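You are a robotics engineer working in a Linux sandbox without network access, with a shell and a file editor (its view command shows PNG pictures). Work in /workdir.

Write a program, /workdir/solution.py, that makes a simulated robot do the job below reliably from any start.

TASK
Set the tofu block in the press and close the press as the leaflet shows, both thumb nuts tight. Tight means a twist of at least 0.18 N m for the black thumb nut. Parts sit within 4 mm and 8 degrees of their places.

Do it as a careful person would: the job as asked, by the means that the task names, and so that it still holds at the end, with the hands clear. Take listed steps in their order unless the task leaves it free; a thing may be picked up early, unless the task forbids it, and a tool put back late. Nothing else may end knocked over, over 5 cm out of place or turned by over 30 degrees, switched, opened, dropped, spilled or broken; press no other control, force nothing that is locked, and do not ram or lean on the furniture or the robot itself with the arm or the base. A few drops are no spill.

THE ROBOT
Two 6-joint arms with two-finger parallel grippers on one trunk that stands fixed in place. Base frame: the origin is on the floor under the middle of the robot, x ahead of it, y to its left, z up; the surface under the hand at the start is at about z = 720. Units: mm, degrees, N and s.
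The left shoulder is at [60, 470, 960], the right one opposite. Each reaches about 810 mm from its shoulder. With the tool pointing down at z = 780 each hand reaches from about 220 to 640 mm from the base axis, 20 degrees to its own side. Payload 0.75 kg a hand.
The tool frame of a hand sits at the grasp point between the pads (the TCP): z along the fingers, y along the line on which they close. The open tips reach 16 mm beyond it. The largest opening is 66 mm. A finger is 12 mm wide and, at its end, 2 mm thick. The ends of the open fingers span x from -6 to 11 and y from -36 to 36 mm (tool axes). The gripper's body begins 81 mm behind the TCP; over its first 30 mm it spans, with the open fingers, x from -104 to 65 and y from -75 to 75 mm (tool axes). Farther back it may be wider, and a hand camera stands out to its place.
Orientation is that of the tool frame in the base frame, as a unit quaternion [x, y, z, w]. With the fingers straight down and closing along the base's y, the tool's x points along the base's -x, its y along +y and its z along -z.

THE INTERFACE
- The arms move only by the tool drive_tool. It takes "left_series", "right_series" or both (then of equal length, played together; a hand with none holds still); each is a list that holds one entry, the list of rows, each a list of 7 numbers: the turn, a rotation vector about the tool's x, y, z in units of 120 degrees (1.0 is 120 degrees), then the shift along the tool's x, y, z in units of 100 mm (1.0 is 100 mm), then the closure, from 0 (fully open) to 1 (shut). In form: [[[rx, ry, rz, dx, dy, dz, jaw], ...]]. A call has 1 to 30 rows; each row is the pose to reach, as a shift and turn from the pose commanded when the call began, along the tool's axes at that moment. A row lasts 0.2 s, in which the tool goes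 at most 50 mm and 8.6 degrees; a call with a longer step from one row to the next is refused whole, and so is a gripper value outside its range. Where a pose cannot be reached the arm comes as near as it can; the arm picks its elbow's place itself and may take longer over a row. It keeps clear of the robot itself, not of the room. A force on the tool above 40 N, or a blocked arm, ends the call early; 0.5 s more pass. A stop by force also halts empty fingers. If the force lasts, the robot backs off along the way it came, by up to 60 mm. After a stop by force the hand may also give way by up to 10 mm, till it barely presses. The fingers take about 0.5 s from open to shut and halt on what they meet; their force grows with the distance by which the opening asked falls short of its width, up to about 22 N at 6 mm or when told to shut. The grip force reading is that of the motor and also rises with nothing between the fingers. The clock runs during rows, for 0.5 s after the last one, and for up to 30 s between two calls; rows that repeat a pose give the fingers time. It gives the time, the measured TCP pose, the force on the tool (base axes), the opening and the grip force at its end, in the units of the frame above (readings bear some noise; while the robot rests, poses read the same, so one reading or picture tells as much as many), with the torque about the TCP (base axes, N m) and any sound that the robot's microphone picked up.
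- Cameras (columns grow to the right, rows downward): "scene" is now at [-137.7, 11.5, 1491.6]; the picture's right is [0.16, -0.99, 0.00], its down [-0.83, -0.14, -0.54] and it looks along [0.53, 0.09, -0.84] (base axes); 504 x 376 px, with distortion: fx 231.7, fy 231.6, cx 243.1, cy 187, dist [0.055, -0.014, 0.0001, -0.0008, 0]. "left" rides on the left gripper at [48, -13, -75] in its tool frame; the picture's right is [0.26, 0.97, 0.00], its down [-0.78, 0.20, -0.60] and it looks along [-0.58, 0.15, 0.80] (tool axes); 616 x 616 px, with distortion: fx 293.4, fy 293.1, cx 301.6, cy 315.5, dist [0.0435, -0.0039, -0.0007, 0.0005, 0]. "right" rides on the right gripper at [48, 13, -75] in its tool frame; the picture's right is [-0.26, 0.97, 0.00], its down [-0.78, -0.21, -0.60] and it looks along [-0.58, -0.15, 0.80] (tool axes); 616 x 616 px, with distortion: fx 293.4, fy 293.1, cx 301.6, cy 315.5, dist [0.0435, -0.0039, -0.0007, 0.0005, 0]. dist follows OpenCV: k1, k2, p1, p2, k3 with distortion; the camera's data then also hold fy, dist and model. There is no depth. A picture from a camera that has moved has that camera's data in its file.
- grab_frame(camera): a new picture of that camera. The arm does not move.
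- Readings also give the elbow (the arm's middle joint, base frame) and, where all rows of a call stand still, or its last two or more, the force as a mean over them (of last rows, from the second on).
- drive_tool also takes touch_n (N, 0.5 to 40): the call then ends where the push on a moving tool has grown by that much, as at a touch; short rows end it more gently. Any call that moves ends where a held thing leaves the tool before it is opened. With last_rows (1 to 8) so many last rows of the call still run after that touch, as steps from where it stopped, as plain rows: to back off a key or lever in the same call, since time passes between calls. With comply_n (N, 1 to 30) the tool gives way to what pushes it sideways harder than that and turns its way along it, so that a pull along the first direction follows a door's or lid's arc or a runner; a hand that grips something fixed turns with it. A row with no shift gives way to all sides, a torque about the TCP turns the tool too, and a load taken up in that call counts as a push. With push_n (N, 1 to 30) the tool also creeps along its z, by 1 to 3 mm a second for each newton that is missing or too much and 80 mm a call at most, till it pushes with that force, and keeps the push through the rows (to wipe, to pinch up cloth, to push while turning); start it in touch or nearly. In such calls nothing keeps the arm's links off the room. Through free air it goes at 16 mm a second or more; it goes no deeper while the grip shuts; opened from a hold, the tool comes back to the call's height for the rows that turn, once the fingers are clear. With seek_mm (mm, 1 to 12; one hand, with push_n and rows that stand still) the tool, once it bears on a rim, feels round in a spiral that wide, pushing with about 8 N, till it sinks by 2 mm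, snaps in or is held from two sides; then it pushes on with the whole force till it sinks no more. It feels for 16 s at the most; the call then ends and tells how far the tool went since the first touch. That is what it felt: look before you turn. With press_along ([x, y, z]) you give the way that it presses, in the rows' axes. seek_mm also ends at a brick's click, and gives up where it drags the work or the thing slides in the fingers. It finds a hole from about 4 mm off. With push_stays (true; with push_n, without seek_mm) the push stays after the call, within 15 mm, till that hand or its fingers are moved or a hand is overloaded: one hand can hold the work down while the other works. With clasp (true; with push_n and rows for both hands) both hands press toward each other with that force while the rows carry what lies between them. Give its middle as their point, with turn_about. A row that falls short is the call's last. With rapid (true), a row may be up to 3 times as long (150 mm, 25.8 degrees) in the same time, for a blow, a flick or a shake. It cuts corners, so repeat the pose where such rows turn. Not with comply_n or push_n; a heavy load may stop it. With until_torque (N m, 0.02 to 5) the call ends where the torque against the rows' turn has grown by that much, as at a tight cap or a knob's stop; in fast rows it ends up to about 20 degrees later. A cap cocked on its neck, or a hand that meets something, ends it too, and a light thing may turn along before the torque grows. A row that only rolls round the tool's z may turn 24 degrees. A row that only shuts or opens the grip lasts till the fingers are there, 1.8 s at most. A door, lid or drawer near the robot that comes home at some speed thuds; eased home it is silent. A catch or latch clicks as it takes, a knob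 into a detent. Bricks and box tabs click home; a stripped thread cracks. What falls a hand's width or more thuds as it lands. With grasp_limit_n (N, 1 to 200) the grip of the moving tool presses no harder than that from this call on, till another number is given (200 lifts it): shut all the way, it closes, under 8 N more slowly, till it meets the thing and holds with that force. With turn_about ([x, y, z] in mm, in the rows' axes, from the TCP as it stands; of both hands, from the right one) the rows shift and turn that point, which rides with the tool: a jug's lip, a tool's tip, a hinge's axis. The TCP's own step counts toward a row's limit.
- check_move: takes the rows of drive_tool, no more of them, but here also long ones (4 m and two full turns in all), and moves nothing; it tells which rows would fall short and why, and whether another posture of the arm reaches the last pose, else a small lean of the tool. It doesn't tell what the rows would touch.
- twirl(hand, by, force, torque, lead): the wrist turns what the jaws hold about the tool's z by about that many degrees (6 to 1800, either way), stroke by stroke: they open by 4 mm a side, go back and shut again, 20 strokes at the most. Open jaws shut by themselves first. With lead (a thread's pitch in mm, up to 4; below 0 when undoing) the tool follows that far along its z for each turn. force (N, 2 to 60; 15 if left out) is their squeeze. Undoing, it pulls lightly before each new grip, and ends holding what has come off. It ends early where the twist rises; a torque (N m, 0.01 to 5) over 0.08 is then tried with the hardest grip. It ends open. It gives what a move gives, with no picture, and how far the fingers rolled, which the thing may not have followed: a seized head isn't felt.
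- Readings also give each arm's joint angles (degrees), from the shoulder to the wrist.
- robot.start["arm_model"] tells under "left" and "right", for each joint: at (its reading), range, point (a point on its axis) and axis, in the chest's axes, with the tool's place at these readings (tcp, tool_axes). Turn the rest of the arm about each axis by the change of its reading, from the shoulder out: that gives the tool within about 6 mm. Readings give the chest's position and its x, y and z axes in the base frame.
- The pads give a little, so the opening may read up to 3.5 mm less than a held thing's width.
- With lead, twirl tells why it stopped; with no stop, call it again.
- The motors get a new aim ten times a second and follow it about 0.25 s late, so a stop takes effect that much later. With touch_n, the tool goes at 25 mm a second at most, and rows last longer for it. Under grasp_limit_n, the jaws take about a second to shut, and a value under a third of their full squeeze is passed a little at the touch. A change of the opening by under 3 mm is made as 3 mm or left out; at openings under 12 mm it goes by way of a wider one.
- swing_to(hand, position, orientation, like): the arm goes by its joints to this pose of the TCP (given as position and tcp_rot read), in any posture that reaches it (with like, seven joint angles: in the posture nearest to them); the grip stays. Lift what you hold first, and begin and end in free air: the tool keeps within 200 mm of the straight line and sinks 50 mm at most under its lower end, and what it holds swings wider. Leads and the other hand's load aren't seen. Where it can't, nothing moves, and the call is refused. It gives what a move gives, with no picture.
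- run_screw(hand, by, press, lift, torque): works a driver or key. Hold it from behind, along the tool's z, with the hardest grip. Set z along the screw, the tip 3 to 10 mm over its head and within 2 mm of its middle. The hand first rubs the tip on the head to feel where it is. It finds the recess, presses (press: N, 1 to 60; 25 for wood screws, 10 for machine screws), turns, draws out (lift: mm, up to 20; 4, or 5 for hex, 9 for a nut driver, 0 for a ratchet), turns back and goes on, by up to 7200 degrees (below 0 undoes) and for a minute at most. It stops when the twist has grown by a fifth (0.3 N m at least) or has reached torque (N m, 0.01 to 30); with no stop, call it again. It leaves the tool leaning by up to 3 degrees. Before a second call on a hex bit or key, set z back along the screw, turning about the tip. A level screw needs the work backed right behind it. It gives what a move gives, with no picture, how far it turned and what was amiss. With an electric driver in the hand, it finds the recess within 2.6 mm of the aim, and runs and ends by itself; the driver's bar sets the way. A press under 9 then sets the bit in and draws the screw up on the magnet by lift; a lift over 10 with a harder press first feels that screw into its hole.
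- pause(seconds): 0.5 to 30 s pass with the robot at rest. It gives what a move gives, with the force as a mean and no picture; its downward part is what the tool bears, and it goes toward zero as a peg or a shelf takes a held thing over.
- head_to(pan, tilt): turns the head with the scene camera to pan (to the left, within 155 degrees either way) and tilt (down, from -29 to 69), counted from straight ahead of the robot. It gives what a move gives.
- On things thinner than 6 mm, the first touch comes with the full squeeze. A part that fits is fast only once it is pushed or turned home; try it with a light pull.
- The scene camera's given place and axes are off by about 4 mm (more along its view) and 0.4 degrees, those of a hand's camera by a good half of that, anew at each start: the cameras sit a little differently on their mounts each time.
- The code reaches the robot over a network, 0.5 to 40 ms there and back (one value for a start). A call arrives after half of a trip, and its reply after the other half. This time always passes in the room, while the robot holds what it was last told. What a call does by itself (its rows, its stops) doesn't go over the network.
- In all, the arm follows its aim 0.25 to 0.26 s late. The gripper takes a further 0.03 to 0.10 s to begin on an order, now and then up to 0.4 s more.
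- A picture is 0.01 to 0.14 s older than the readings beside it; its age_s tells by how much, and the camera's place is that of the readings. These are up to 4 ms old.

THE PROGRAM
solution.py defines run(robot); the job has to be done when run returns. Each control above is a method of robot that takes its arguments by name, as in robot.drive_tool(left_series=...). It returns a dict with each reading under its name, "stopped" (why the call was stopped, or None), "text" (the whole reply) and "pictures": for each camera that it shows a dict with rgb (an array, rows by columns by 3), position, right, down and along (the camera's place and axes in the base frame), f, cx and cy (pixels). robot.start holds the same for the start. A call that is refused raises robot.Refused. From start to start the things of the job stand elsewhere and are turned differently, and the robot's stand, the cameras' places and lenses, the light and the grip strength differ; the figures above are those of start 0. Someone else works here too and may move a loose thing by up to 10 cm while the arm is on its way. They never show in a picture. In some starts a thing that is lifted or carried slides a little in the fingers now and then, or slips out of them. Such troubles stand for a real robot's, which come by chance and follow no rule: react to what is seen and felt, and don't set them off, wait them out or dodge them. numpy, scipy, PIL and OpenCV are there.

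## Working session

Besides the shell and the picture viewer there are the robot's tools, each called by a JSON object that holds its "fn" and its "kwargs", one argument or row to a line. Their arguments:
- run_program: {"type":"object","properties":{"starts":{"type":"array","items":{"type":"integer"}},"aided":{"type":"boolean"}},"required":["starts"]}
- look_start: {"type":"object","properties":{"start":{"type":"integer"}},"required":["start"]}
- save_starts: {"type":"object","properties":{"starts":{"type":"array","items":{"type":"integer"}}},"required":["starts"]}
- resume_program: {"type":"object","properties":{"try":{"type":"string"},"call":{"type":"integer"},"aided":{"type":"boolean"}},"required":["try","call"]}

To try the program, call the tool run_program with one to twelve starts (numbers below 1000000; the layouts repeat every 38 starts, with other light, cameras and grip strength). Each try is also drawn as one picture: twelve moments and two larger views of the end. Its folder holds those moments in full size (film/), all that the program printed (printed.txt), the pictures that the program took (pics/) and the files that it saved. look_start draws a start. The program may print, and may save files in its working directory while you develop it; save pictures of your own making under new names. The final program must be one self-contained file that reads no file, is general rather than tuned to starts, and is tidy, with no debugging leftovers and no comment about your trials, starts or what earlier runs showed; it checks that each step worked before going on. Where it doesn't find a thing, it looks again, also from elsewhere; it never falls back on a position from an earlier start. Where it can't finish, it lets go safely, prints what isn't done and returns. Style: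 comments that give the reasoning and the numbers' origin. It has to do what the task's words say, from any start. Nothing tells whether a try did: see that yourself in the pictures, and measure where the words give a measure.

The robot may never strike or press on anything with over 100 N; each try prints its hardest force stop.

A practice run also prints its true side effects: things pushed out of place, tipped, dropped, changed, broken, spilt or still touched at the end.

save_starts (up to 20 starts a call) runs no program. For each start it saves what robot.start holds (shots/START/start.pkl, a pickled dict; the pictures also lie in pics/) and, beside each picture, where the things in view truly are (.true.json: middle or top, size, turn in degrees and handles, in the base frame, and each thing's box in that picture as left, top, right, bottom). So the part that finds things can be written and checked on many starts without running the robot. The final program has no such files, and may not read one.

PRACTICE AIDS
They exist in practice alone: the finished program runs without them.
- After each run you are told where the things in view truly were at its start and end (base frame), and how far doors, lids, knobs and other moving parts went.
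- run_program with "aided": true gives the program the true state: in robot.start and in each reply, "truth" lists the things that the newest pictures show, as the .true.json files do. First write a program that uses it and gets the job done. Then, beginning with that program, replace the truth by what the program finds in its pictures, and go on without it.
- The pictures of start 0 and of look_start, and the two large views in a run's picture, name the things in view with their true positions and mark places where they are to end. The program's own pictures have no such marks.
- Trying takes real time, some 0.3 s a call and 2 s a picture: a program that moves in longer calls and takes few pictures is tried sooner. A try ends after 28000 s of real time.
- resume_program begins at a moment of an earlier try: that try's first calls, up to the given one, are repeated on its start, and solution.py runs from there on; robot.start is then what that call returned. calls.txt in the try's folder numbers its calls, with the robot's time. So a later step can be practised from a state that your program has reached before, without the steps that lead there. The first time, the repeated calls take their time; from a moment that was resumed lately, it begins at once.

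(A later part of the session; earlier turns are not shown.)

```bash
cd /workdir && cat src/c_shapes.py src/d_see.py
```

```text
# ---------------------------------------------------------------- what the things look like

# Each frame has its origin in the middle of the thing's underside, x along its length.
# The sizes were measured in pictures of the hand cameras.
POST_X, POST_TOP, FLOOR = 76.0, 107.0, 6.0
FOOT = 0.6                                                  # where a lower edge shows, in its own shadow

# Colour by which a thing differs from the grey around it (weights of red, green, blue).
GREEN, WOOD, CREAM = (-0.5, 1, -0.5), (0.7, 0, -0.7), (0.6, 0.5, -0.8)
LIGHT, DARK = (0.33, 0.33, 0.33), (-0.33, -0.33, -0.33)


def rectangle(half_x, half_y, x=0, y=0):
    return np.array([[1, 1], [-1, 1], [-1, -1], [1, -1]]) * [half_x, half_y] + np.array([x, y], float)


def circle(radius, x=0, y=0, n=24):
    a = np.arange(n) * 2 * np.pi / n
    return np.c_[x + radius * np.cos(a), y + radius * np.sin(a)]


def rounded(half_x, half_y, radius):
    arc = np.r_[circle(radius, n=16), [[radius, 0]]]
    return np.concatenate([corner + arc[4 * k:4 * k + 5]
                           for k, corner in enumerate(rectangle(half_x - radius, half_y - radius))])


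def level(outline, z):
    return np.c_[outline, np.full(len(outline), float(z))]


class Shape:
    """Sharp edges, round rods (whose outline depends on the view) and the convex solids that hide them."""

    def __init__(self, tone, toned_below=np.inf, shaded_below=-np.inf):
        self.tone, self.toned_below, self.shaded_below = np.array(tone, float), toned_below, shaded_below
        self.lines, self.rods, self.solids = [], [], []
        self.planes, self.firsts = np.zeros((0, 4)), []

    def path(self, points):
        points = np.array(points, float)
        self.lines += zip(points[:-1], points[1:])

    def loop(self, outline, z):
        self.path(level(np.r_[outline, outline[:1]], z))

    def rod(self, a, b, radius):
        self.rods.append((np.array(a, float), np.array(b, float), radius))

    def hull(self, points):
        self.solids.append(np.array(points, float))
        self.firsts.append(len(self.planes))
        self.planes = np.r_[self.planes, np.unique(ConvexHull(points).equations.round(5), axis=0)]
        corners = np.concatenate(self.solids)
        self.low, self.high = corners.min(0), corners.max(0)

    def prism(self, outline, z0, z1):
        self.hull(np.r_[level(outline, z0), level(outline, z1)])

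    def box(self, outline, z0, z1, uprights=True):
        self.loop(outline, z0)
        self.loop(outline, z1)
        if uprights:
            self.lines += zip(level(outline, z0), level(outline, z1))
        self.prism(outline, z0, z1)

    def edges(self, eye):
        """Start and end of each edge, with the rods' outlines as seen from the eye."""
        outlines = []
        for a, b, radius in self.rods:
            axis = unit(b - a)
            toward = eye - a - axis * ((eye - a) @ axis)
            near = min(radius / np.linalg.norm(toward), 1.0)
            aside = np.cross(axis, unit(toward)) * np.sqrt(1 - near * near)
            outlines += [np.array([a, b]) + radius * (near * unit(toward) + k * aside) for k in (1, -1)]
        return np.array(self.lines + outlines)

    def cast(self, T, rays):
        """How far rays from the origin go till they hit the shape at the pose T."""
        eye, rays = inv(T)[:3, 3], rays @ T[:3, :3]
        middle = (self.low + self.high) / 2 - eye
        near = middle @ middle - np.maximum(rays @ middle, 0) ** 2 < np.sum((self.high - self.low) ** 2) / 4
        distance = np.full(len(rays), np.inf)
        if near.any():
            rate = rays[near] @ self.planes[:, :3].T + 1e-12
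            t = -(self.planes[:, :3] @ eye + self.planes[:, 3]) / rate
            enter = np.maximum.reduceat(np.where(rate < 0, t, 0), self.firsts, axis=1)
            leave = np.minimum.reduceat(np.where(rate > 0, t, np.inf), self.firsts, axis=1)
            distance[near] = np.where(enter < leave, enter, np.inf).min(1)
        return distance

    def distance(self, points):
        """About how far the nearest of some points is from the solids (below 0: inside)."""
        points = points[np.all((points > self.low - 30) & (points < self.high + 30), axis=1)]
        return np.maximum.reduceat(points @ self.planes[:, :3].T + self.planes[:, 3], self.firsts, axis=1).min(initial=30)

    @cached_property
    def cloud(self):
        """Points about 4 mm apart along the solids' edges and across their faces."""
        points = []
        for solid in self.solids:
            for triangle in solid[ConvexHull(solid).simplices]:
                points += [np.linspace(a, b, 2 + int(np.linalg.norm(b - a) / 4)) for a, b in zip(triangle, triangle[[1, 2, 0]])]
        points = np.concatenate(points)
        return points[np.unique((points / 3).round(), axis=0, return_index=True)[1]]


def gap(a, T, b, U):
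    """Room between the shape a at the pose T and the shape b at U, up to 30 mm."""
    if np.linalg.norm(T[:3, 3] - U[:3, 3]) > 30 + sum(np.linalg.norm(np.maximum(-s.low, s.high)) for s in (a, b)):
        return 30
    return min(a.distance(apply(inv(T) @ U, b.cloud)), b.distance(apply(inv(U) @ T, a.cloud)))


def rests_shape():
    """The two rests of the cross bar, in the frame of the board on which they are fixed."""
    s = Shape(DARK)
    for x in (180, 270):
        s.box(rectangle(5, 30, x, 30), 9, 19)
    return s


def board_shape():
    s = rests_shape()
    s.box(rounded(340, 165, 16), 1.4, 9, uprights=False)
    return s


def base_shape():
    s = Shape(GREEN, toned_below=20)                        # the posts above that are steel
    outline, rim = rounded(100, 58, 8), 18.6
    s.loop(outline, 1)
    s.loop(outline, rim)
    s.loop(rounded(96.1, 54.1, 1.5), rim)
    s.prism(outline, 0, FLOOR)
    for k in (1, -1):
        s.prism(outline[k * outline[:, 0] > 95], 0, rim)
        s.prism(outline[k * outline[:, 1] > 53], 0, rim)
        x = k * POST_X
        s.rod((x, 0, 14), (x, 0, 105), 4)
        s.loop(circle(3, x, n=12), 106)
        s.hull(np.r_[level(circle(3.9, x, n=12), 0), level(circle(3.9, x, n=12), 105), level(circle(3, x, n=12), 106)])
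        s.loop(circle(7.7, x), 14)
        s.prism(circle(7.7, x, n=12), 0, 14)
        for rib in (rectangle(2.85, 16, k * 57), rectangle(10, 2.85, k * 34, 37), rectangle(10, 2.85, k * 34, -37)):
            s.box(rib, 6.5, 12.3)
    return s


def basket_shape():
    s = Shape(LIGHT)
    wall, slot, sill, top = 2.85, 16.1, 14, 46
    s.loop(rectangle(53, 33), FOOT)
    s.lines += zip(level(rectangle(53, 33), FOOT), level(rectangle(53, 33), top))
    s.prism(rectangle(53, 33), FOOT, 3)
    for k in (1, -1):
        s.prism(rectangle(wall / 2, 33, k * (53 - wall / 2)), FOOT, top)
        s.prism(rectangle(53, wall / 2, 0, k * (33 - wall / 2)), FOOT, sill)
        for j in (1, -1):
            s.prism(rectangle((53 - slot) / 2, wall / 2, k * (53 + slot) / 2, j * (33 - wall / 2)), FOOT, top)
        for x, y in ((53, 33), (53 - wall, 33 - wall)):
            half = [(0, y, sill), (k * slot, y, sill), (k * slot, y, top), (k * x, y, top)]
            s.path(half + [(a, -b, c) for a, b, c in half[::-1]])
    return s


def tofu_shape(width=56):
    s = Shape(CREAM)
    r = 2.4
    corners = rectangle(48 - r, width / 2 - r)
    for a, b in zip(corners, np.roll(corners, -1, 0)):
        s.rod((*a, r), (*b, r), r)
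        s.rod((*a, 36 - r), (*b, 36 - r), r)
        s.rod((*a, r), (*a, 36 - r), r)
    ways = grid(*[(-1, 0, 1)] * 3)
    s.hull((np.r_[level(corners, r), level(corners, 36 - r)][:, None] + r * unit(ways)).reshape(-1, 3))
    return s


def plate_shape():
    s = Shape(GREEN)
    s.box(rectangle(49.1, 29.1), 1, 6)
    s.box(rectangle(29.7, 7.7), 6, 27.3)
    return s


def bar_shape():
    s = Shape(WOOD)
    s.box(rectangle(94, 15), FOOT, 12)
    for k in (1, -1):
        s.loop(circle(5, k * POST_X), 12)
    return s


def collar_shape():
    s = Shape(LIGHT, shaded_below=9)                        # its wall may be darker than the table
    s.box(circle(12.08, n=32), FOOT, 10, uprights=False)
    s.loop(circle(4.5), 10)
    s.rod((0, 0, FOOT), (0, 0, 10), 12.08)
    return s


def nut_shape():
    """A knob with six lobes on a round boss; its x points at a dale between two lobes."""
    s = Shape(DARK)
    ring = circle(1, n=48)
    radius = 17 - 0.95 * np.cos(np.arange(48) * np.pi / 4)[:, None]
    s.loop(ring * radius, 8)
    s.loop(ring * radius, 20.7)
    s.loop(ring * (radius - 1.9), 23.2)
    s.loop(circle(11.7), FOOT)
    s.rod((0, 0, FOOT), (0, 0, 8), 11.7)
    for x, y in circle(13, n=12)[1::2]:
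        s.rod((x, y, 8), (x, y, 20.7), 5)
        s.prism(circle(4.9, x, y, 12), 8, 20.7)
    s.hull(np.r_[level(circle(15.9), 8), level(circle(15.9), 20.7), level(circle(14), 23.2)])
    s.prism(circle(11.6), FOOT, 8)
    return s


def fingers_shape(opening):
    """Both fingers in the tool's frame: a thin wedge each, with a knuckle behind it."""
    s = Shape(DARK)
    tip, toe, heel = (8.07, 2.36, 15.75), (8.07, 0, 15.75), (-1.7, 0, 15.75)
    ridge, back = (18.28, 24.16, -35), (-23.76, 6.08, -45.2)
    wedge = [tip, toe, heel, ridge, (18.3, 5.5, -35), (-29, 7.4, -59), (-29, 27, -59), (18, 7.4, -59), (18, 27, -59)]
    knuckle = [(x, y, z) for y in (7, 27.5) for x, z in
               ((18.5, -37), (25.2, -44.5), (27.3, -50), (26.5, -55), (19, -61), (18, -81), (-22, -81), (-22, -59))]
    for side in (1, -1):
        def placed(points):
            return (np.array(points, float) + [0, opening / 2, 0]) * [1, side, 1]

        s.path(placed([ridge, tip]))
        s.path(placed([toe, heel, back]))
        s.hull(placed(wedge))
        s.hull(placed(knuckle))
    return s


@cache
def hand_shape(opening):
    """The fingers with the gripper's body, as the robot's description bounds it."""
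    s = fingers_shape(opening)
    s.prism(rectangle(84.5, 75, -19.5), -111, -81)
    s.prism(rectangle(22, 36, 48), -100, -62)               # the camera, on either hand
    return s


# ---------------------------------------------------------------- fitting a shape to a picture

class Picture:
    """A picture, with the poses (in the camera's frame) of all that may hide something in it."""

    def __init__(self, data):
        self.image = cv2.GaussianBlur(data['rgb'].astype(np.float32), (0, 0), 0.6)
        self.image *= 125 / np.percentile(self.image[::4, ::4], 60)
        self.log = np.log(self.image + 12)
        some = self.log[::4, ::4].reshape(-1, 3)
        balanced = self.log - np.median(some - some.mean(1, keepdims=True), axis=0)
        self.hue = np.maximum(balanced.max(2) - balanced.min(2) - 0.12, 0)
        self.focal, self.centre = np.array([data['f'], data['fy']]), np.array([data['cx'], data['cy']])
        self.dist = data['dist']
        self.size = np.array(self.image.shape[1::-1])
        self.blocks, self.rises = [], {}

    def project(self, points):
        depth = np.maximum(points[..., 2], 1.0)
        x, y = np.clip(points[..., 0] / depth, -2, 2), np.clip(points[..., 1] / depth, -2, 2)
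        k1, k2, p1, p2 = self.dist[:4]
        r2 = x * x + y * y
        gain = 1 + k1 * r2 + k2 * r2 * r2
        return self.centre + self.focal * np.stack([x * gain + 2 * p1 * x * y + p2 * (r2 + 2 * x * x),
                                                    y * gain + p1 * (r2 + 2 * y * y) + 2 * p2 * x * y], -1)

    def inside(self, pixels, margin=4):
        return np.all((pixels > margin) & (pixels < self.size - 1 - margin), axis=-1)

    def hidden(self, rays):
        """How far the rays go till something else is in their way."""
        return np.min([np.full(len(rays), np.inf)] + [shape.cast(T, rays) for shape, T in self.blocks], axis=0)

    def samples(self, shape, T, gap=4):
        """Points on the edges that can be seen, about gap pixels apart: in the shape's frame, as
        pixels, with the edge's normal in the picture, and with the side (1, -1) on which the thing
        lies where the edge is part of its outline (else 0)."""
        edges = shape.edges(inv(T)[:3, 3])
        ends = apply(T, edges)
        length = np.linalg.norm(edges[:, 1] - edges[:, 0], axis=1) * self.focal[0] / np.maximum(ends[:, :, 2].mean(1), 60)
        total = np.cumsum(length)
        along = np.arange(gap / 2, total[-1], gap)
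        which = np.searchsorted(total, along)
        way = edges[which, 1] - edges[which, 0]
        own = edges[which, 1] - way * ((total[which] - along) / length[which])[:, None]
        points = apply(T, own)
        keep = (points[:, 2] > 15) & self.inside(self.project(points))
        own, points, which, way = own[keep], points[keep], which[keep], unit(way[keep]) @ T[:3, :3].T
        pixels = self.project(points)
        normals = unit(self.project(points + 0.1 * way) - pixels)[:, ::-1] * [-1, 1]
        aside = unit(np.cross(points, way))
        aside *= np.sign(np.sum((self.project(points + 0.1 * aside) - pixels) * normals, axis=1))[:, None]

        # A ray just to each side of the edge tells what lies there.
        distance = np.linalg.norm(points, axis=1)
        step = aside * np.maximum(0.35, distance / 400)[:, None]
        rays = unit(np.r_[points + step, points - step])
        wide = unit(np.r_[points + 4 * step, points - 4 * step])
        mine, others = shape.cast(T, rays).reshape(2, -1), self.hidden(wide).reshape(2, -1)
        beyond = mine.max(0) - distance
        keep = (others.min(0) > distance - 4) & (beyond > np.where(which < len(shape.lines), -0.8, 4))
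        side = (np.isfinite(mine[0]).astype(int) - np.isfinite(mine[1])) * (own[:, 2] < shape.toned_below)
        return own[keep], pixels[keep], normals[keep], side[keep]

    def feature(self, tone):
        """How much of a thing's colour each pixel has, whatever the strength of the light."""
        colour = self.log @ np.array(tone, np.float32)
        return colour - self.hue if tone[0] == tone[1] == tone[2] else colour      # white and black have no hue

    def mottle(self, T, height):
        """How unevenly bright a palm's breadth about the pose T is, at some height over it."""
        pixels = self.project(apply(T, level(grid(span(36, 3), span(18, 3)), height)))
        columns, rows = np.clip(pixels, 0, self.size - 1).astype(int).T
        return np.ptp(np.percentile(self.log[rows, columns].mean(1), [10, 90]))

    def rates(self, T, own, normals):
        """How far edge points go along their normals in the picture as the shape shifts and turns."""
        points = apply(T, own)
        rate = normals * self.focal / points[:, 2:]
        rate = np.c_[rate, -np.sum(rate * points[:, :2], axis=1) / points[:, 2]] @ T[:3, :3]
        return np.c_[rate, np.radians(np.cross(own, rate))]

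    def rise(self, tone, blur):
        """Which way a thing's colour rises at each pixel; of length 1 where it does so steeply."""
        key = (*tone, round(blur, 1))
        if key not in self.rises:
            smooth = cv2.GaussianBlur(self.feature(tone), (0, 0), blur)
            rise = np.dstack([cv2.Sobel(smooth, -1, 1, 0), cv2.Sobel(smooth, -1, 0, 1)]) * blur / 3
            self.rises = {key: rise / (np.linalg.norm(rise, axis=2, keepdims=True) + 0.06)}
        return self.rises[key]

    def scan(self, shape, T, moves, blur, costs=0):
        """Of some small moves from the pose T, the one that lays the shape's outline best on a rise
        of its colour. Returns a score (1 at most) and the pose."""
        own, _, normals, side = self.samples(shape, T, 2 * blur)
        own, normals = own[side != 0], (normals * side[:, None])[side != 0]
        if len(own) < 5:
            return 0, None
        points = apply(T, own + moves[:, None, :3] + np.cross(np.radians(moves[:, None, 3:]), own))
        found = cv2.remap(self.rise(shape.tone, blur), self.project(points).astype(np.float32), None, cv2.INTER_LINEAR)
        score = np.sum(found * normals, axis=(1, 2)) / (len(own) + 3) - costs
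        return (score.max(), T @ from_six(moves[score.argmax()])) if score.max() > 0 else (0, None)

    def near(self, shape, T, spread):
        """Scan for a shape about the pose T, as far as the covariance of that pose allows: along
        the four ways in which its doubt shows most in the picture, from coarse to fine."""
        own, _, normals, side = self.samples(shape, T, 5)
        if np.count_nonzero(side) < 6:
            return None
        root = np.linalg.cholesky(spread)
        _, pixels, ways = np.linalg.svd(self.rates(T, own, normals)[side != 0] @ root, full_matrices=False)
        pixels, ways = pixels[:4] / np.sqrt(np.count_nonzero(side)), ways[:4] @ root.T
        halves, centre = 3 * pixels + 1, np.zeros(4)
        while True:
            step = max(1.0, halves[0] / 12, halves.prod() ** 0.25 / 4)
            sigmas = centre + grid(*[span(half, step) for half in halves]) / pixels
            _, best = self.scan(shape, T, sigmas @ ways, 1.3 * step, 0.01 * np.sum(sigmas ** 2, axis=1))
            if best is None or step < 1.6:
                return best
            centre = np.linalg.lstsq(ways.T, to_six(inv(T) @ best), rcond=None)[0]
            halves = np.minimum(halves, 2 * step)

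    def snap(self, shape, pixels, normals, side, reach):
        """Offset along each normal to the likeliest edge in the picture, and whether there is one."""
        steps = np.arange(-reach - 1, reach + 1.01, 0.5)
        profile = 0
        for k in (-1, 0, 1):
            grid = (pixels + k * normals[:, ::-1] * [1, -1])[:, None] + steps[:, None] * normals[:, None]
            profile = profile + cv2.remap(self.image, grid.astype(np.float32), None, cv2.INTER_LINEAR,
                                          borderMode=cv2.BORDER_REPLICATE) / 3
        change = profile[:, 2:] - profile[:, :-2]
        toned = (np.log(profile[:, 2:] + 12) - np.log(profile[:, :-2] + 12)) @ shape.tone * side[:, None]
        strength = np.linalg.norm(change, axis=2) + (100 * np.maximum(toned, 0) if shape.tone.min() < 0 < shape.tone.max() else 0)
        a, b, c = strength[:, :-2], strength[:, 1:-1], strength[:, 2:]
        right_way = (side[:, None] == 0) | (toned[:, 1:-1] > 0.008)
        offset = steps[2:-2] + 0.25 * (a - c) / np.minimum(a - 2 * b + c, -1e-6)
        score = np.where((b >= a) & (b > c) & (b > 4.5) & right_way,
                         np.sqrt(b) * np.exp(-(np.clip(offset, -99, 99) / reach) ** 2), 0)
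        best = np.arange(len(score)), score.argmax(1)
        return offset[best], score[best] > 0

    def fit(self, shape, expected, spread, start=None, reaches=(6, 4, 3, 2)):
        """Pose of a shape whose edges best match the picture, given where it is expected and the
        covariance of that. Also returns the information that the picture holds on the pose, and the
        share of the edges that matched. None if too little of it is in view."""
        T, stiffness = expected if start is None else start, np.linalg.inv(spread)
        for reach in reaches:
            own, pixels, normals, side = self.samples(shape, T, 3 if reach < 4 else 5)
            if np.count_nonzero(side) < 10:
                return None
            offset, found = self.snap(shape, pixels, normals, side * (own[:, 2] > shape.shaded_below), reach)
            if reach > 4:
                found &= side != 0
            goal = pixels + normals * (offset * found)[:, None]
            for _ in range(4):
                points = apply(T, own)
                miss = np.sum((self.project(points) - goal) * normals, axis=1)
                rate = self.rates(T, own, normals)
                # Neighbours err alike, so many points count less than their number; the shapes
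                # are true to about 0.2 mm, which matters close by.
                weight = found / (1 + (miss / (0.25 * reach)) ** 2) / (0.5 + (0.2 * self.focal[0] / points[:, 2]) ** 2)
                weight *= 150 / (150 + found.sum())
                information = rate.T @ (rate * weight[:, None])
                T = T @ from_six(-np.linalg.solve(information + stiffness, rate.T @ (weight * miss)
                                                  + stiffness @ to_six(inv(expected) @ T)))
        good = found & (np.abs(miss) < 0.7 + 0.2 * self.focal[0] / points[:, 2])
        return T, information, 0.75 * good[side != 0].mean() + 0.25 * good.mean()
```

```bash
cd /workdir && cat src/e_world.py
```

```text
# ---------------------------------------------------------------- where things and hands truly are

TABLE, BOARD_TOP = 720.0, 729.0
# Shape, and the turn after which the thing looks the same (0: any).
KINDS = {'board': (board_shape, 360), 'base': (base_shape, 180), 'bar': (bar_shape, 180), 'basket': (basket_shape, 180),
         'tofu': (tofu_shape, 180), 'plate': (plate_shape, 180), 'nut': (nut_shape, 60), 'collar': (collar_shape, 0)}

# An arm's errors and their standard deviations: the joints' zeros, the part of these that changes
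# from pose to pose, the sag under the arm's weight, and the camera's seat on the hand.
ZERO, SLACK, SAG, SEAT = slice(0, 6), slice(6, 12), slice(12, 18), slice(18, 24)
ARM_DOUBT = np.array([1, 1.5, 1.5, 2.5, 2.5, 2.5] + [0.12, 0.15, 0.2, 0.2, 0.2, 0.2]
                     + [0, 0.5, 0.5, 0.5, 0.5, 0] + [2.5, 2, 3, 0.25, 0.25, 0.25])


class Thing:
    def __init__(self, kind, first):
        self.kind, self.slot = kind, slice(first, first + 6)
        self.shape, self.period = KINDS[kind][0](), KINDS[kind][1]
        self.T = None                                       # pose in the parent's frame, once it is found
        self.parent = None                                  # None for the room, an arm, or another thing
        self.seen = False                                   # in the newest picture
        self.sure = False                                   # a hand camera has confirmed it
        self.post = None                                    # once it is in the press: -1 or 1 on a post, else 0
        self.came_from = self.bound_for = None              # where it was last taken up, and where it was to go
        self.twist = 0.0                                    # what a nut has withstood (N m)

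    def proof(self):
        """The share of its edges that must match at first sight. The tofu's bare outline all but fits the basket, too."""
        return 0.85 if self.kind == 'tofu' and self.parent is None else 0.72


class World:
    """A Kalman filter over the arms' errors and the things' poses, fed by the hand cameras."""

    def __init__(self, robot):
        self.robot = robot
        self.left, self.right = self.arms = [Arm(robot, 'left'), Arm(robot, 'right')]
        kinds = ['base', 'board', 'bar', 'plate', 'tofu', 'basket', 'nut', 'nut', 'collar', 'collar']
        self.things = [Thing(kind, 48 + 6 * n) for n, kind in enumerate(kinds)]
        self.base, self.board, self.bar, self.plate, self.tofu, self.basket = self.things[:6]
        self.nuts, self.collars = self.things[6:8], self.things[8:]
        self.x = np.zeros(48 + 6 * len(kinds))
        self.P = np.diag(np.r_[ARM_DOUBT, ARM_DOUBT, np.zeros(6 * len(kinds))] ** 2)
        for n, arm in enumerate(self.arms):
            data = robot.start['pictures'][arm.side]
            axes = Rotation.from_matrix(np.c_[data['right'], data['down'], data['along']]).as_matrix()
            arm.slot, arm.looked_from = slice(24 * n, 24 * n + 24), arm.q
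            arm.seat = inv(forward(arm.side, arm.q)) @ pose(data['position'], axes)

    # -- poses

    def joint_error(self, arm, q, x=None):
        e = (self.x if x is None else x)[arm.slot]
        return e[ZERO] + e[SLACK] + e[SAG] * gravity(q)

    def tool(self, arm, x=None):
        return forward(arm.side, arm.q + self.joint_error(arm, arm.q, x))

    def camera(self, arm, x=None):
        return self.tool(arm, x) @ from_six((self.x if x is None else x)[arm.slot][SEAT]) @ arm.seat

    def where(self, body, x=None):
        if body is None or isinstance(body, Arm):
            return np.eye(4) if body is None else self.tool(body, x)
        return self.where(body.parent, x) @ body.T @ from_six((self.x if x is None else x)[body.slot])

    def known(self):
        return [thing for thing in self.things if thing.T is not None]

    def put(self, thing, T, doubt, parent=None):
        """Start anew on a thing: it is at T in the room, give or take doubt, and moves with parent."""
        thing.parent, thing.T = parent, inv(self.where(parent)) @ T
        self.x[thing.slot], self.P[thing.slot], self.P[:, thing.slot] = 0, 0, 0
        self.loosen(thing, doubt)

    def loosen(self, thing, doubt):
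        self.P[thing.slot, thing.slot] += np.diag(np.square(doubt, dtype=float))

    # -- the filter

    def linear(self, arm, body):
        """A body's pose in an arm's camera, and how that changes with the filter's state."""
        T = inv(self.camera(arm)) @ self.where(body)
        used, link = set(range(arm.slot.start, arm.slot.stop)), body
        while link is not None:
            used |= set(range(link.slot.start, link.slot.stop))
            link = None if isinstance(link, Arm) else link.parent
        rate = np.zeros((6, len(self.x)))
        for k in used:
            x = self.x.copy()
            x[k] += 0.01
            rate[:, k] = to_six(inv(T) @ inv(self.camera(arm, x)) @ self.where(body, x)) / 0.01
        return T, rate

    def measure(self, picture, arm, body, shape, start=None, reaches=(6, 4, 3, 2), least=0.62):
        """Fit a body in the picture. If its edges match, and the pose is a likely one, learn from it."""
        expected, rate = self.linear(arm, body)
        spread = rate @ self.P @ rate.T + 1e-6 * np.eye(6)
        if start is None:
            start = picture.near(shape, expected, spread)
        result = None if start is None else picture.fit(shape, expected, spread, start, reaches)
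        if result is None:
            return False
        T, information, matched = result
        change = to_six(inv(expected) @ T)
        self.last = (matched, change @ np.linalg.solve(spread, change))
        if matched < least or change @ np.linalg.solve(spread, change) > 40:
            return False
        before = self.x.copy()
        for again in range(3):
            self.x = before + self.P @ rate.T @ np.linalg.solve(spread, change + rate @ (self.x - before))
            if np.abs(change).max() < 1.5:
                break
            expected, rate = self.linear(arm, body)
            spread, change = rate @ self.P @ rate.T + 1e-6 * np.eye(6), to_six(inv(expected) @ T)
        gain = self.P @ rate.T
        self.P -= gain @ np.linalg.solve(np.eye(6) + information @ spread, information) @ gain.T
        self.P = (self.P + self.P.T) / 2
        for thing in self.known():
            thing.T = thing.T @ from_six(self.x[thing.slot])
            self.x[thing.slot] = 0
        return True

    def calibrate(self, arm, data):
        """Find the camera's seat from the outline of the open fingers."""
        picture, fingers = Picture(data), fingers_shape(arm.opening)
        T = inv(self.camera(arm)) @ self.tool(arm)
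        _, start = picture.scan(fingers, T, grid(span(7, 0.7), span(6, 0.7), span(9, 1), [0], [0], [0]), 2)
        return self.measure(picture, arm, arm, fingers, start, (5, 4, 3, 2), 0.8)

    def stage(self, picture, arm, thing, riders=True):
        """Tell the picture what may hide the thing, with or without what rides on it."""
        view = inv(self.camera(arm))
        picture.blocks = [(picture.fingers, view @ self.tool(arm))] + [
            (other.shape, view @ self.where(other)) for other in self.known()
            if other.sure and other not in (thing, self.board) and (riders or other.parent is not thing)]

    def observe(self, arm, data):
        """Take in a picture: follow up all known things in it."""
        keep = 0.9 * np.exp(-np.abs(arm.q - arm.looked_from).max() / 25)
        arm.looked_from, slack = arm.q, np.arange(len(self.x))[arm.slot][SLACK]
        self.x[slack] *= keep
        self.P[slack] *= keep
        self.P[:, slack] *= keep
        self.P[slack, slack] += (1 - keep ** 2) * ARM_DOUBT[SLACK] ** 2
        picture = Picture(data)
        picture.fingers = fingers_shape(arm.opening)
        for thing in self.things:
            thing.seen, thing.last = False, None
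        for good in (0.85, 0):                              # the plain matches first: they steady the doubtful ones
            for thing in self.known():
                if not thing.seen and self.large(picture, thing, inv(self.camera(arm)) @ self.where(thing)):
                    self.stage(picture, arm, thing)
                    self.last = None
                    thing.seen = self.measure(picture, arm, thing, thing.shape, least=max(good, 0.62 if thing.sure else thing.proof()))
                    thing.sure |= thing.seen
                    thing.last = self.last
        return picture

    # -- finding things

    def resting(self, thing, place, yaw):
        """The poses in which a thing may lie about a place, each with its doubt."""
        x, y = place[:2]
        if thing is self.board:
            return [(flat(x, y, TABLE, yaw), [4, 4, 0.1, 0.02, 0.02, 1])]
        if thing is self.base:
            return [(flat(x, y, BOARD_TOP, yaw), [8, 8, 0.1, 0.03, 0.03, 8])]
        if thing is self.bar:                               # on its rests, or beside them
            return [(flat(x, y, BOARD_TOP + 9, yaw), [8, 8, 3, 0.5, 0.5, 8])]
        outward = -unit(slopes(lambda p: self.on_board(p[None]), place)[0])
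        over = -self.on_board(place)
        radius = np.max(apply(flat(0, 0, 0, yaw), thing.shape.cloud[thing.shape.cloud[:, 2] < 3]) @ outward)
        found = [(flat(x, y, z, yaw), [8, 8, 0.3, 0.2, 0.2, 8])
                 for z, fits in ((BOARD_TOP, over < 8), (TABLE, over > radius - 8)) if fits]
        if -8 < over < radius + 8:                          # tipped over the board's edge, with its rim on the table
            sine = (BOARD_TOP - TABLE) / (radius + np.clip(over, 3, radius))
            tipped = from_six(np.r_[x, y, TABLE + radius * sine, np.cross([0, 0, 1], outward) * np.degrees(np.arcsin(sine))])
            found.append((tipped @ flat(0, 0, 0, yaw), [8, 8, 3, 6, 6, 8]))
        return found

    def on_board(self, points):
        """How far points lie within the board's outline."""
        return np.min([340, 165] - np.abs(apply(inv(self.where(self.board)), points)[..., :2]), axis=-1)

    def blobs(self, picture, view, thing):
        """Places where a patch of the thing's size and colour stands out, each with how plainly."""
        core = thing.shape.high[1]
        radius = np.linalg.norm(thing.shape.high[:2]) if thing.period > 60 else core
        cell = 4.0 if radius > 90 else 2.5
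        xs, ys = 430 + span(270, cell), span(300 if thing is self.base else 560, cell)
        points = level(grid(xs, ys), BOARD_TOP + min(thing.shape.high[2] / 2, 20))
        seen = apply(view, points)
        pixels = picture.project(seen)
        valid = picture.inside(pixels)
        valid[valid] = picture.hidden(unit(seen[valid])) > np.linalg.norm(seen[valid], axis=1) + 25
        valid = cv2.erode(valid.reshape(len(xs), -1).astype(np.float32), np.ones((5, 5)))
        colour = cv2.remap(picture.feature(thing.shape.tone), pixels.reshape(len(xs), -1, 2).astype(np.float32), None, cv2.INTER_LINEAR)

        # Keep only what is narrower than the thing, with board and table each on its own level.
        square, parts = np.ones((2 * int((1.3 * core + 8) / cell) + 1,) * 2), [valid > 0]
        if self.board.T is not None:
            eye = inv(view)[:3, 3]
            inside = self.on_board(eye + (points - eye) * (BOARD_TOP - eye[2]) / (points[0, 2] - eye[2])).reshape(valid.shape)
            parts = [(valid > 0) & (inside > 0), (valid > 0) & (inside <= 0)]
        ground = [cv2.dilate(cv2.erode(np.where(part, cv2.GaussianBlur(colour, (0, 0), 1), 9), square), square) for part in parts]
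        colour = np.select(parts, [np.maximum(colour - g, 0) for g in ground])
        x, y = np.meshgrid(span(1.2 * radius + 14, cell), span(1.2 * radius + 14, cell))
        r = np.hypot(x, y)

        def mean(where):
            kernel = where.astype(np.float32) / where.sum()
            share = cv2.filter2D(valid, -1, kernel, borderType=cv2.BORDER_CONSTANT)
            return cv2.filter2D(colour * valid, -1, kernel, borderType=cv2.BORDER_CONSTANT) / (share + 1e-3), share

        # The patch must stand out from each side; a strip in the picture does so from two only.
        middle, share = mean(r <= core)
        ring = (r > 1.1 * radius + 4) & (r < 1.2 * radius + 14)
        sides = [mean(ring & (a > 2 * np.abs(b))) for a, b in ((x, y), (-x, y), (y, x), (-y, x))]
        score = (middle - np.max([value * (part > 0.2) for value, part in sides], axis=0)) * share * (share > 0.45)
        if self.board.T is not None:                        # the leaflet and other tables lie beyond these bounds
            own = apply(inv(self.where(self.board)), points)
            score *= np.all(np.abs(own[:, :2]) < [460, 190], axis=1).reshape(score.shape)
        peaks = (score == cv2.dilate(score, np.ones((13, 13)))) & (score > 0.015)
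        return sorted(zip(score[peaks], points[peaks.ravel()]), key=lambda pair: -pair[0])[:4]

    def candidates(self, picture, view, thing):
        """Score, pose and doubt of each place at which the picture seems to show a thing, the best first."""
        if thing is self.board:                             # the press stands on it, both along the table
            places, reach, size = [(1, self.where(self.base)[:3, 3])], 150, 150
            yaws = np.arange(-96, -83, 1)
        elif thing is self.base and thing.T is not None:    # it has been moved; its ends must not be mixed up
            places, reach, size = [(1, self.where(thing)[:3, 3])], 125, 230
            yaws = yaw_of(self.where(thing)) + span(60, 4)
        else:
            size = 2 * np.linalg.norm(thing.shape.high[:2])
            places, reach = self.blobs(picture, view, thing), 0.25 * size + 2
            yaws = np.arange(0, thing.period or 1, 5 if thing.period > 60 else 10)
        found = []
        for plain, place in places:
            pixel = np.linalg.norm(apply(view, place)) / picture.focal[0]
            blur = max(0.8, 0.02 * size / pixel)
            shifts = span(reach, 1.2 * blur * pixel)
            moves = grid(shifts, shifts, [0], [0], [0], [0])
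            scans = [(*picture.scan(thing.shape, view @ T, moves, blur), doubt)
                     for yaw in yaws for T, doubt in self.resting(thing, place, yaw)]
            score, T, doubt = max(scans, key=lambda scan: scan[0])
            if T is not None:
                found.append((score * plain / (plain + 0.3), inv(view) @ T, doubt))
        return sorted(found, key=lambda candidate: -candidate[0])

    def overview(self, data):
        """Find what is missing in a picture of the head camera. That is too coarse for a fit, and
        its errors of place and axes shift all that it finds alike."""
        picture = Picture(data)
        view = inv(pose(data['position'], np.c_[data['right'], data['down'], data['along']]))
        common = np.zeros((len(self.x), 2))
        for thing in self.things:
            if thing.T is None and (thing is self.base or self.base.T is not None):
                picture.blocks = [(other.shape, view @ self.where(other)) for other in self.known() if other is not self.board]
                for score, T, doubt in self.candidates(picture, view, thing):
                    # Both may look white, but the tofu's top is even, and the basket's is not.
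                    rival = self.basket if picture.mottle(view @ T, 40) < 0.16 else self.tofu
                    if score > 0.07 and thing is not rival and not self.clashes(thing, T):
                        self.put(thing, T, [4, 4, *doubt[2:]])
                        common[thing.slot.start:thing.slot.start + 3] = T[:2, :3].T * [8, 6]
                        break
        self.P += common @ common.T

    def find(self, picture, arm, thing):
        """Search a hand camera's picture for a thing that isn't known, or isn't where it was."""
        view, kept = inv(self.camera(arm)), (thing.T, thing.parent, self.P.copy())

        def guesses():
            if thing.post:                                  # on its post's axis, or else only nudged
                yield self.where(thing), [0.2, 0.2, 3, 0.3, 0.3, 20], thing.parent
            elif thing.T is not None:
                yield self.where(thing), [5, 5, 3, 4, 4, 6] if thing.parent else [5, 5, 0.3, 0.2, 0.2, 6], thing.parent
            self.stage(picture, arm, thing, riders=False)
            yield from [(T, doubt, None) for score, T, doubt in self.candidates(picture, view, thing) if score > 0.05
                        and self.in_view(picture, thing, view @ T) > 0.6
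                        and not any(other.sure for other in self.clashes(thing, T))]

        for guess in guesses():
            self.put(thing, *guess)
            self.stage(picture, arm, thing)
            if self.measure(picture, arm, thing, thing.shape, least=thing.proof()):
                thing.seen = thing.sure = True
                thing.post = thing.post if thing.parent else None
                for other in self.clashes(thing, self.where(thing)):
                    other.T = other.T if other.sure or other.parent or other is self.base else None
                return True
            thing.T, thing.parent, self.P = kept[0], kept[1], kept[2].copy()
        return False

    def review(self, picture, arm):
        """Search the picture for all loose things that are missing, or not where it should show them."""
        for thing in self.things:
            if thing.seen or thing.parent in self.arms or (thing.sure and thing.post is not None) \
                    or (thing is not self.base and self.base.T is None):
                continue
            self.stage(picture, arm, thing, riders=False)
            T = None if thing.T is None or thing is self.board else inv(self.camera(arm)) @ self.where(thing)
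            due = T is not None and self.in_view(picture, thing, T) > 0.8
            if (due or not thing.sure) and not self.find(picture, arm, thing) and due and np.linalg.norm(T[:3, 3]) < 320:
                thing.T, thing.sure = thing.T if thing.sure or thing.parent or thing is self.base else None, False

    def large(self, picture, thing, T):
        """Does the thing, at the pose T in the camera, show large enough to be told?"""
        return thing.shape.high[1] * picture.focal[0] / np.linalg.norm(T[:3, 3]) > 7.5

    def in_view(self, picture, thing, T):
        """Share of a thing's top, at the pose T in the camera, that the picture would show."""
        shape = thing.shape
        points = apply(T, level(grid(*np.linspace(shape.low, shape.high, 7).T[:2]), min(shape.high[2], 30)))
        return self.large(picture, thing, T) * np.mean(picture.inside(picture.project(points))
                                                       & (picture.hidden(unit(points)) > np.linalg.norm(points, axis=1)))

    def clashes(self, thing, T):
        """The known things in whose middle the thing would be at T."""
        def within(other):
            own = apply(inv(self.where(other)), T[:3, 3])
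            return np.all(np.abs(own[:2]) < other.shape.high[:2] + 6) and -12 < own[2] < other.shape.high[2] - 3

        return [other for other in self.known()
                if self.board not in (thing, other) and thing not in (other, other.parent) and within(other)]
```

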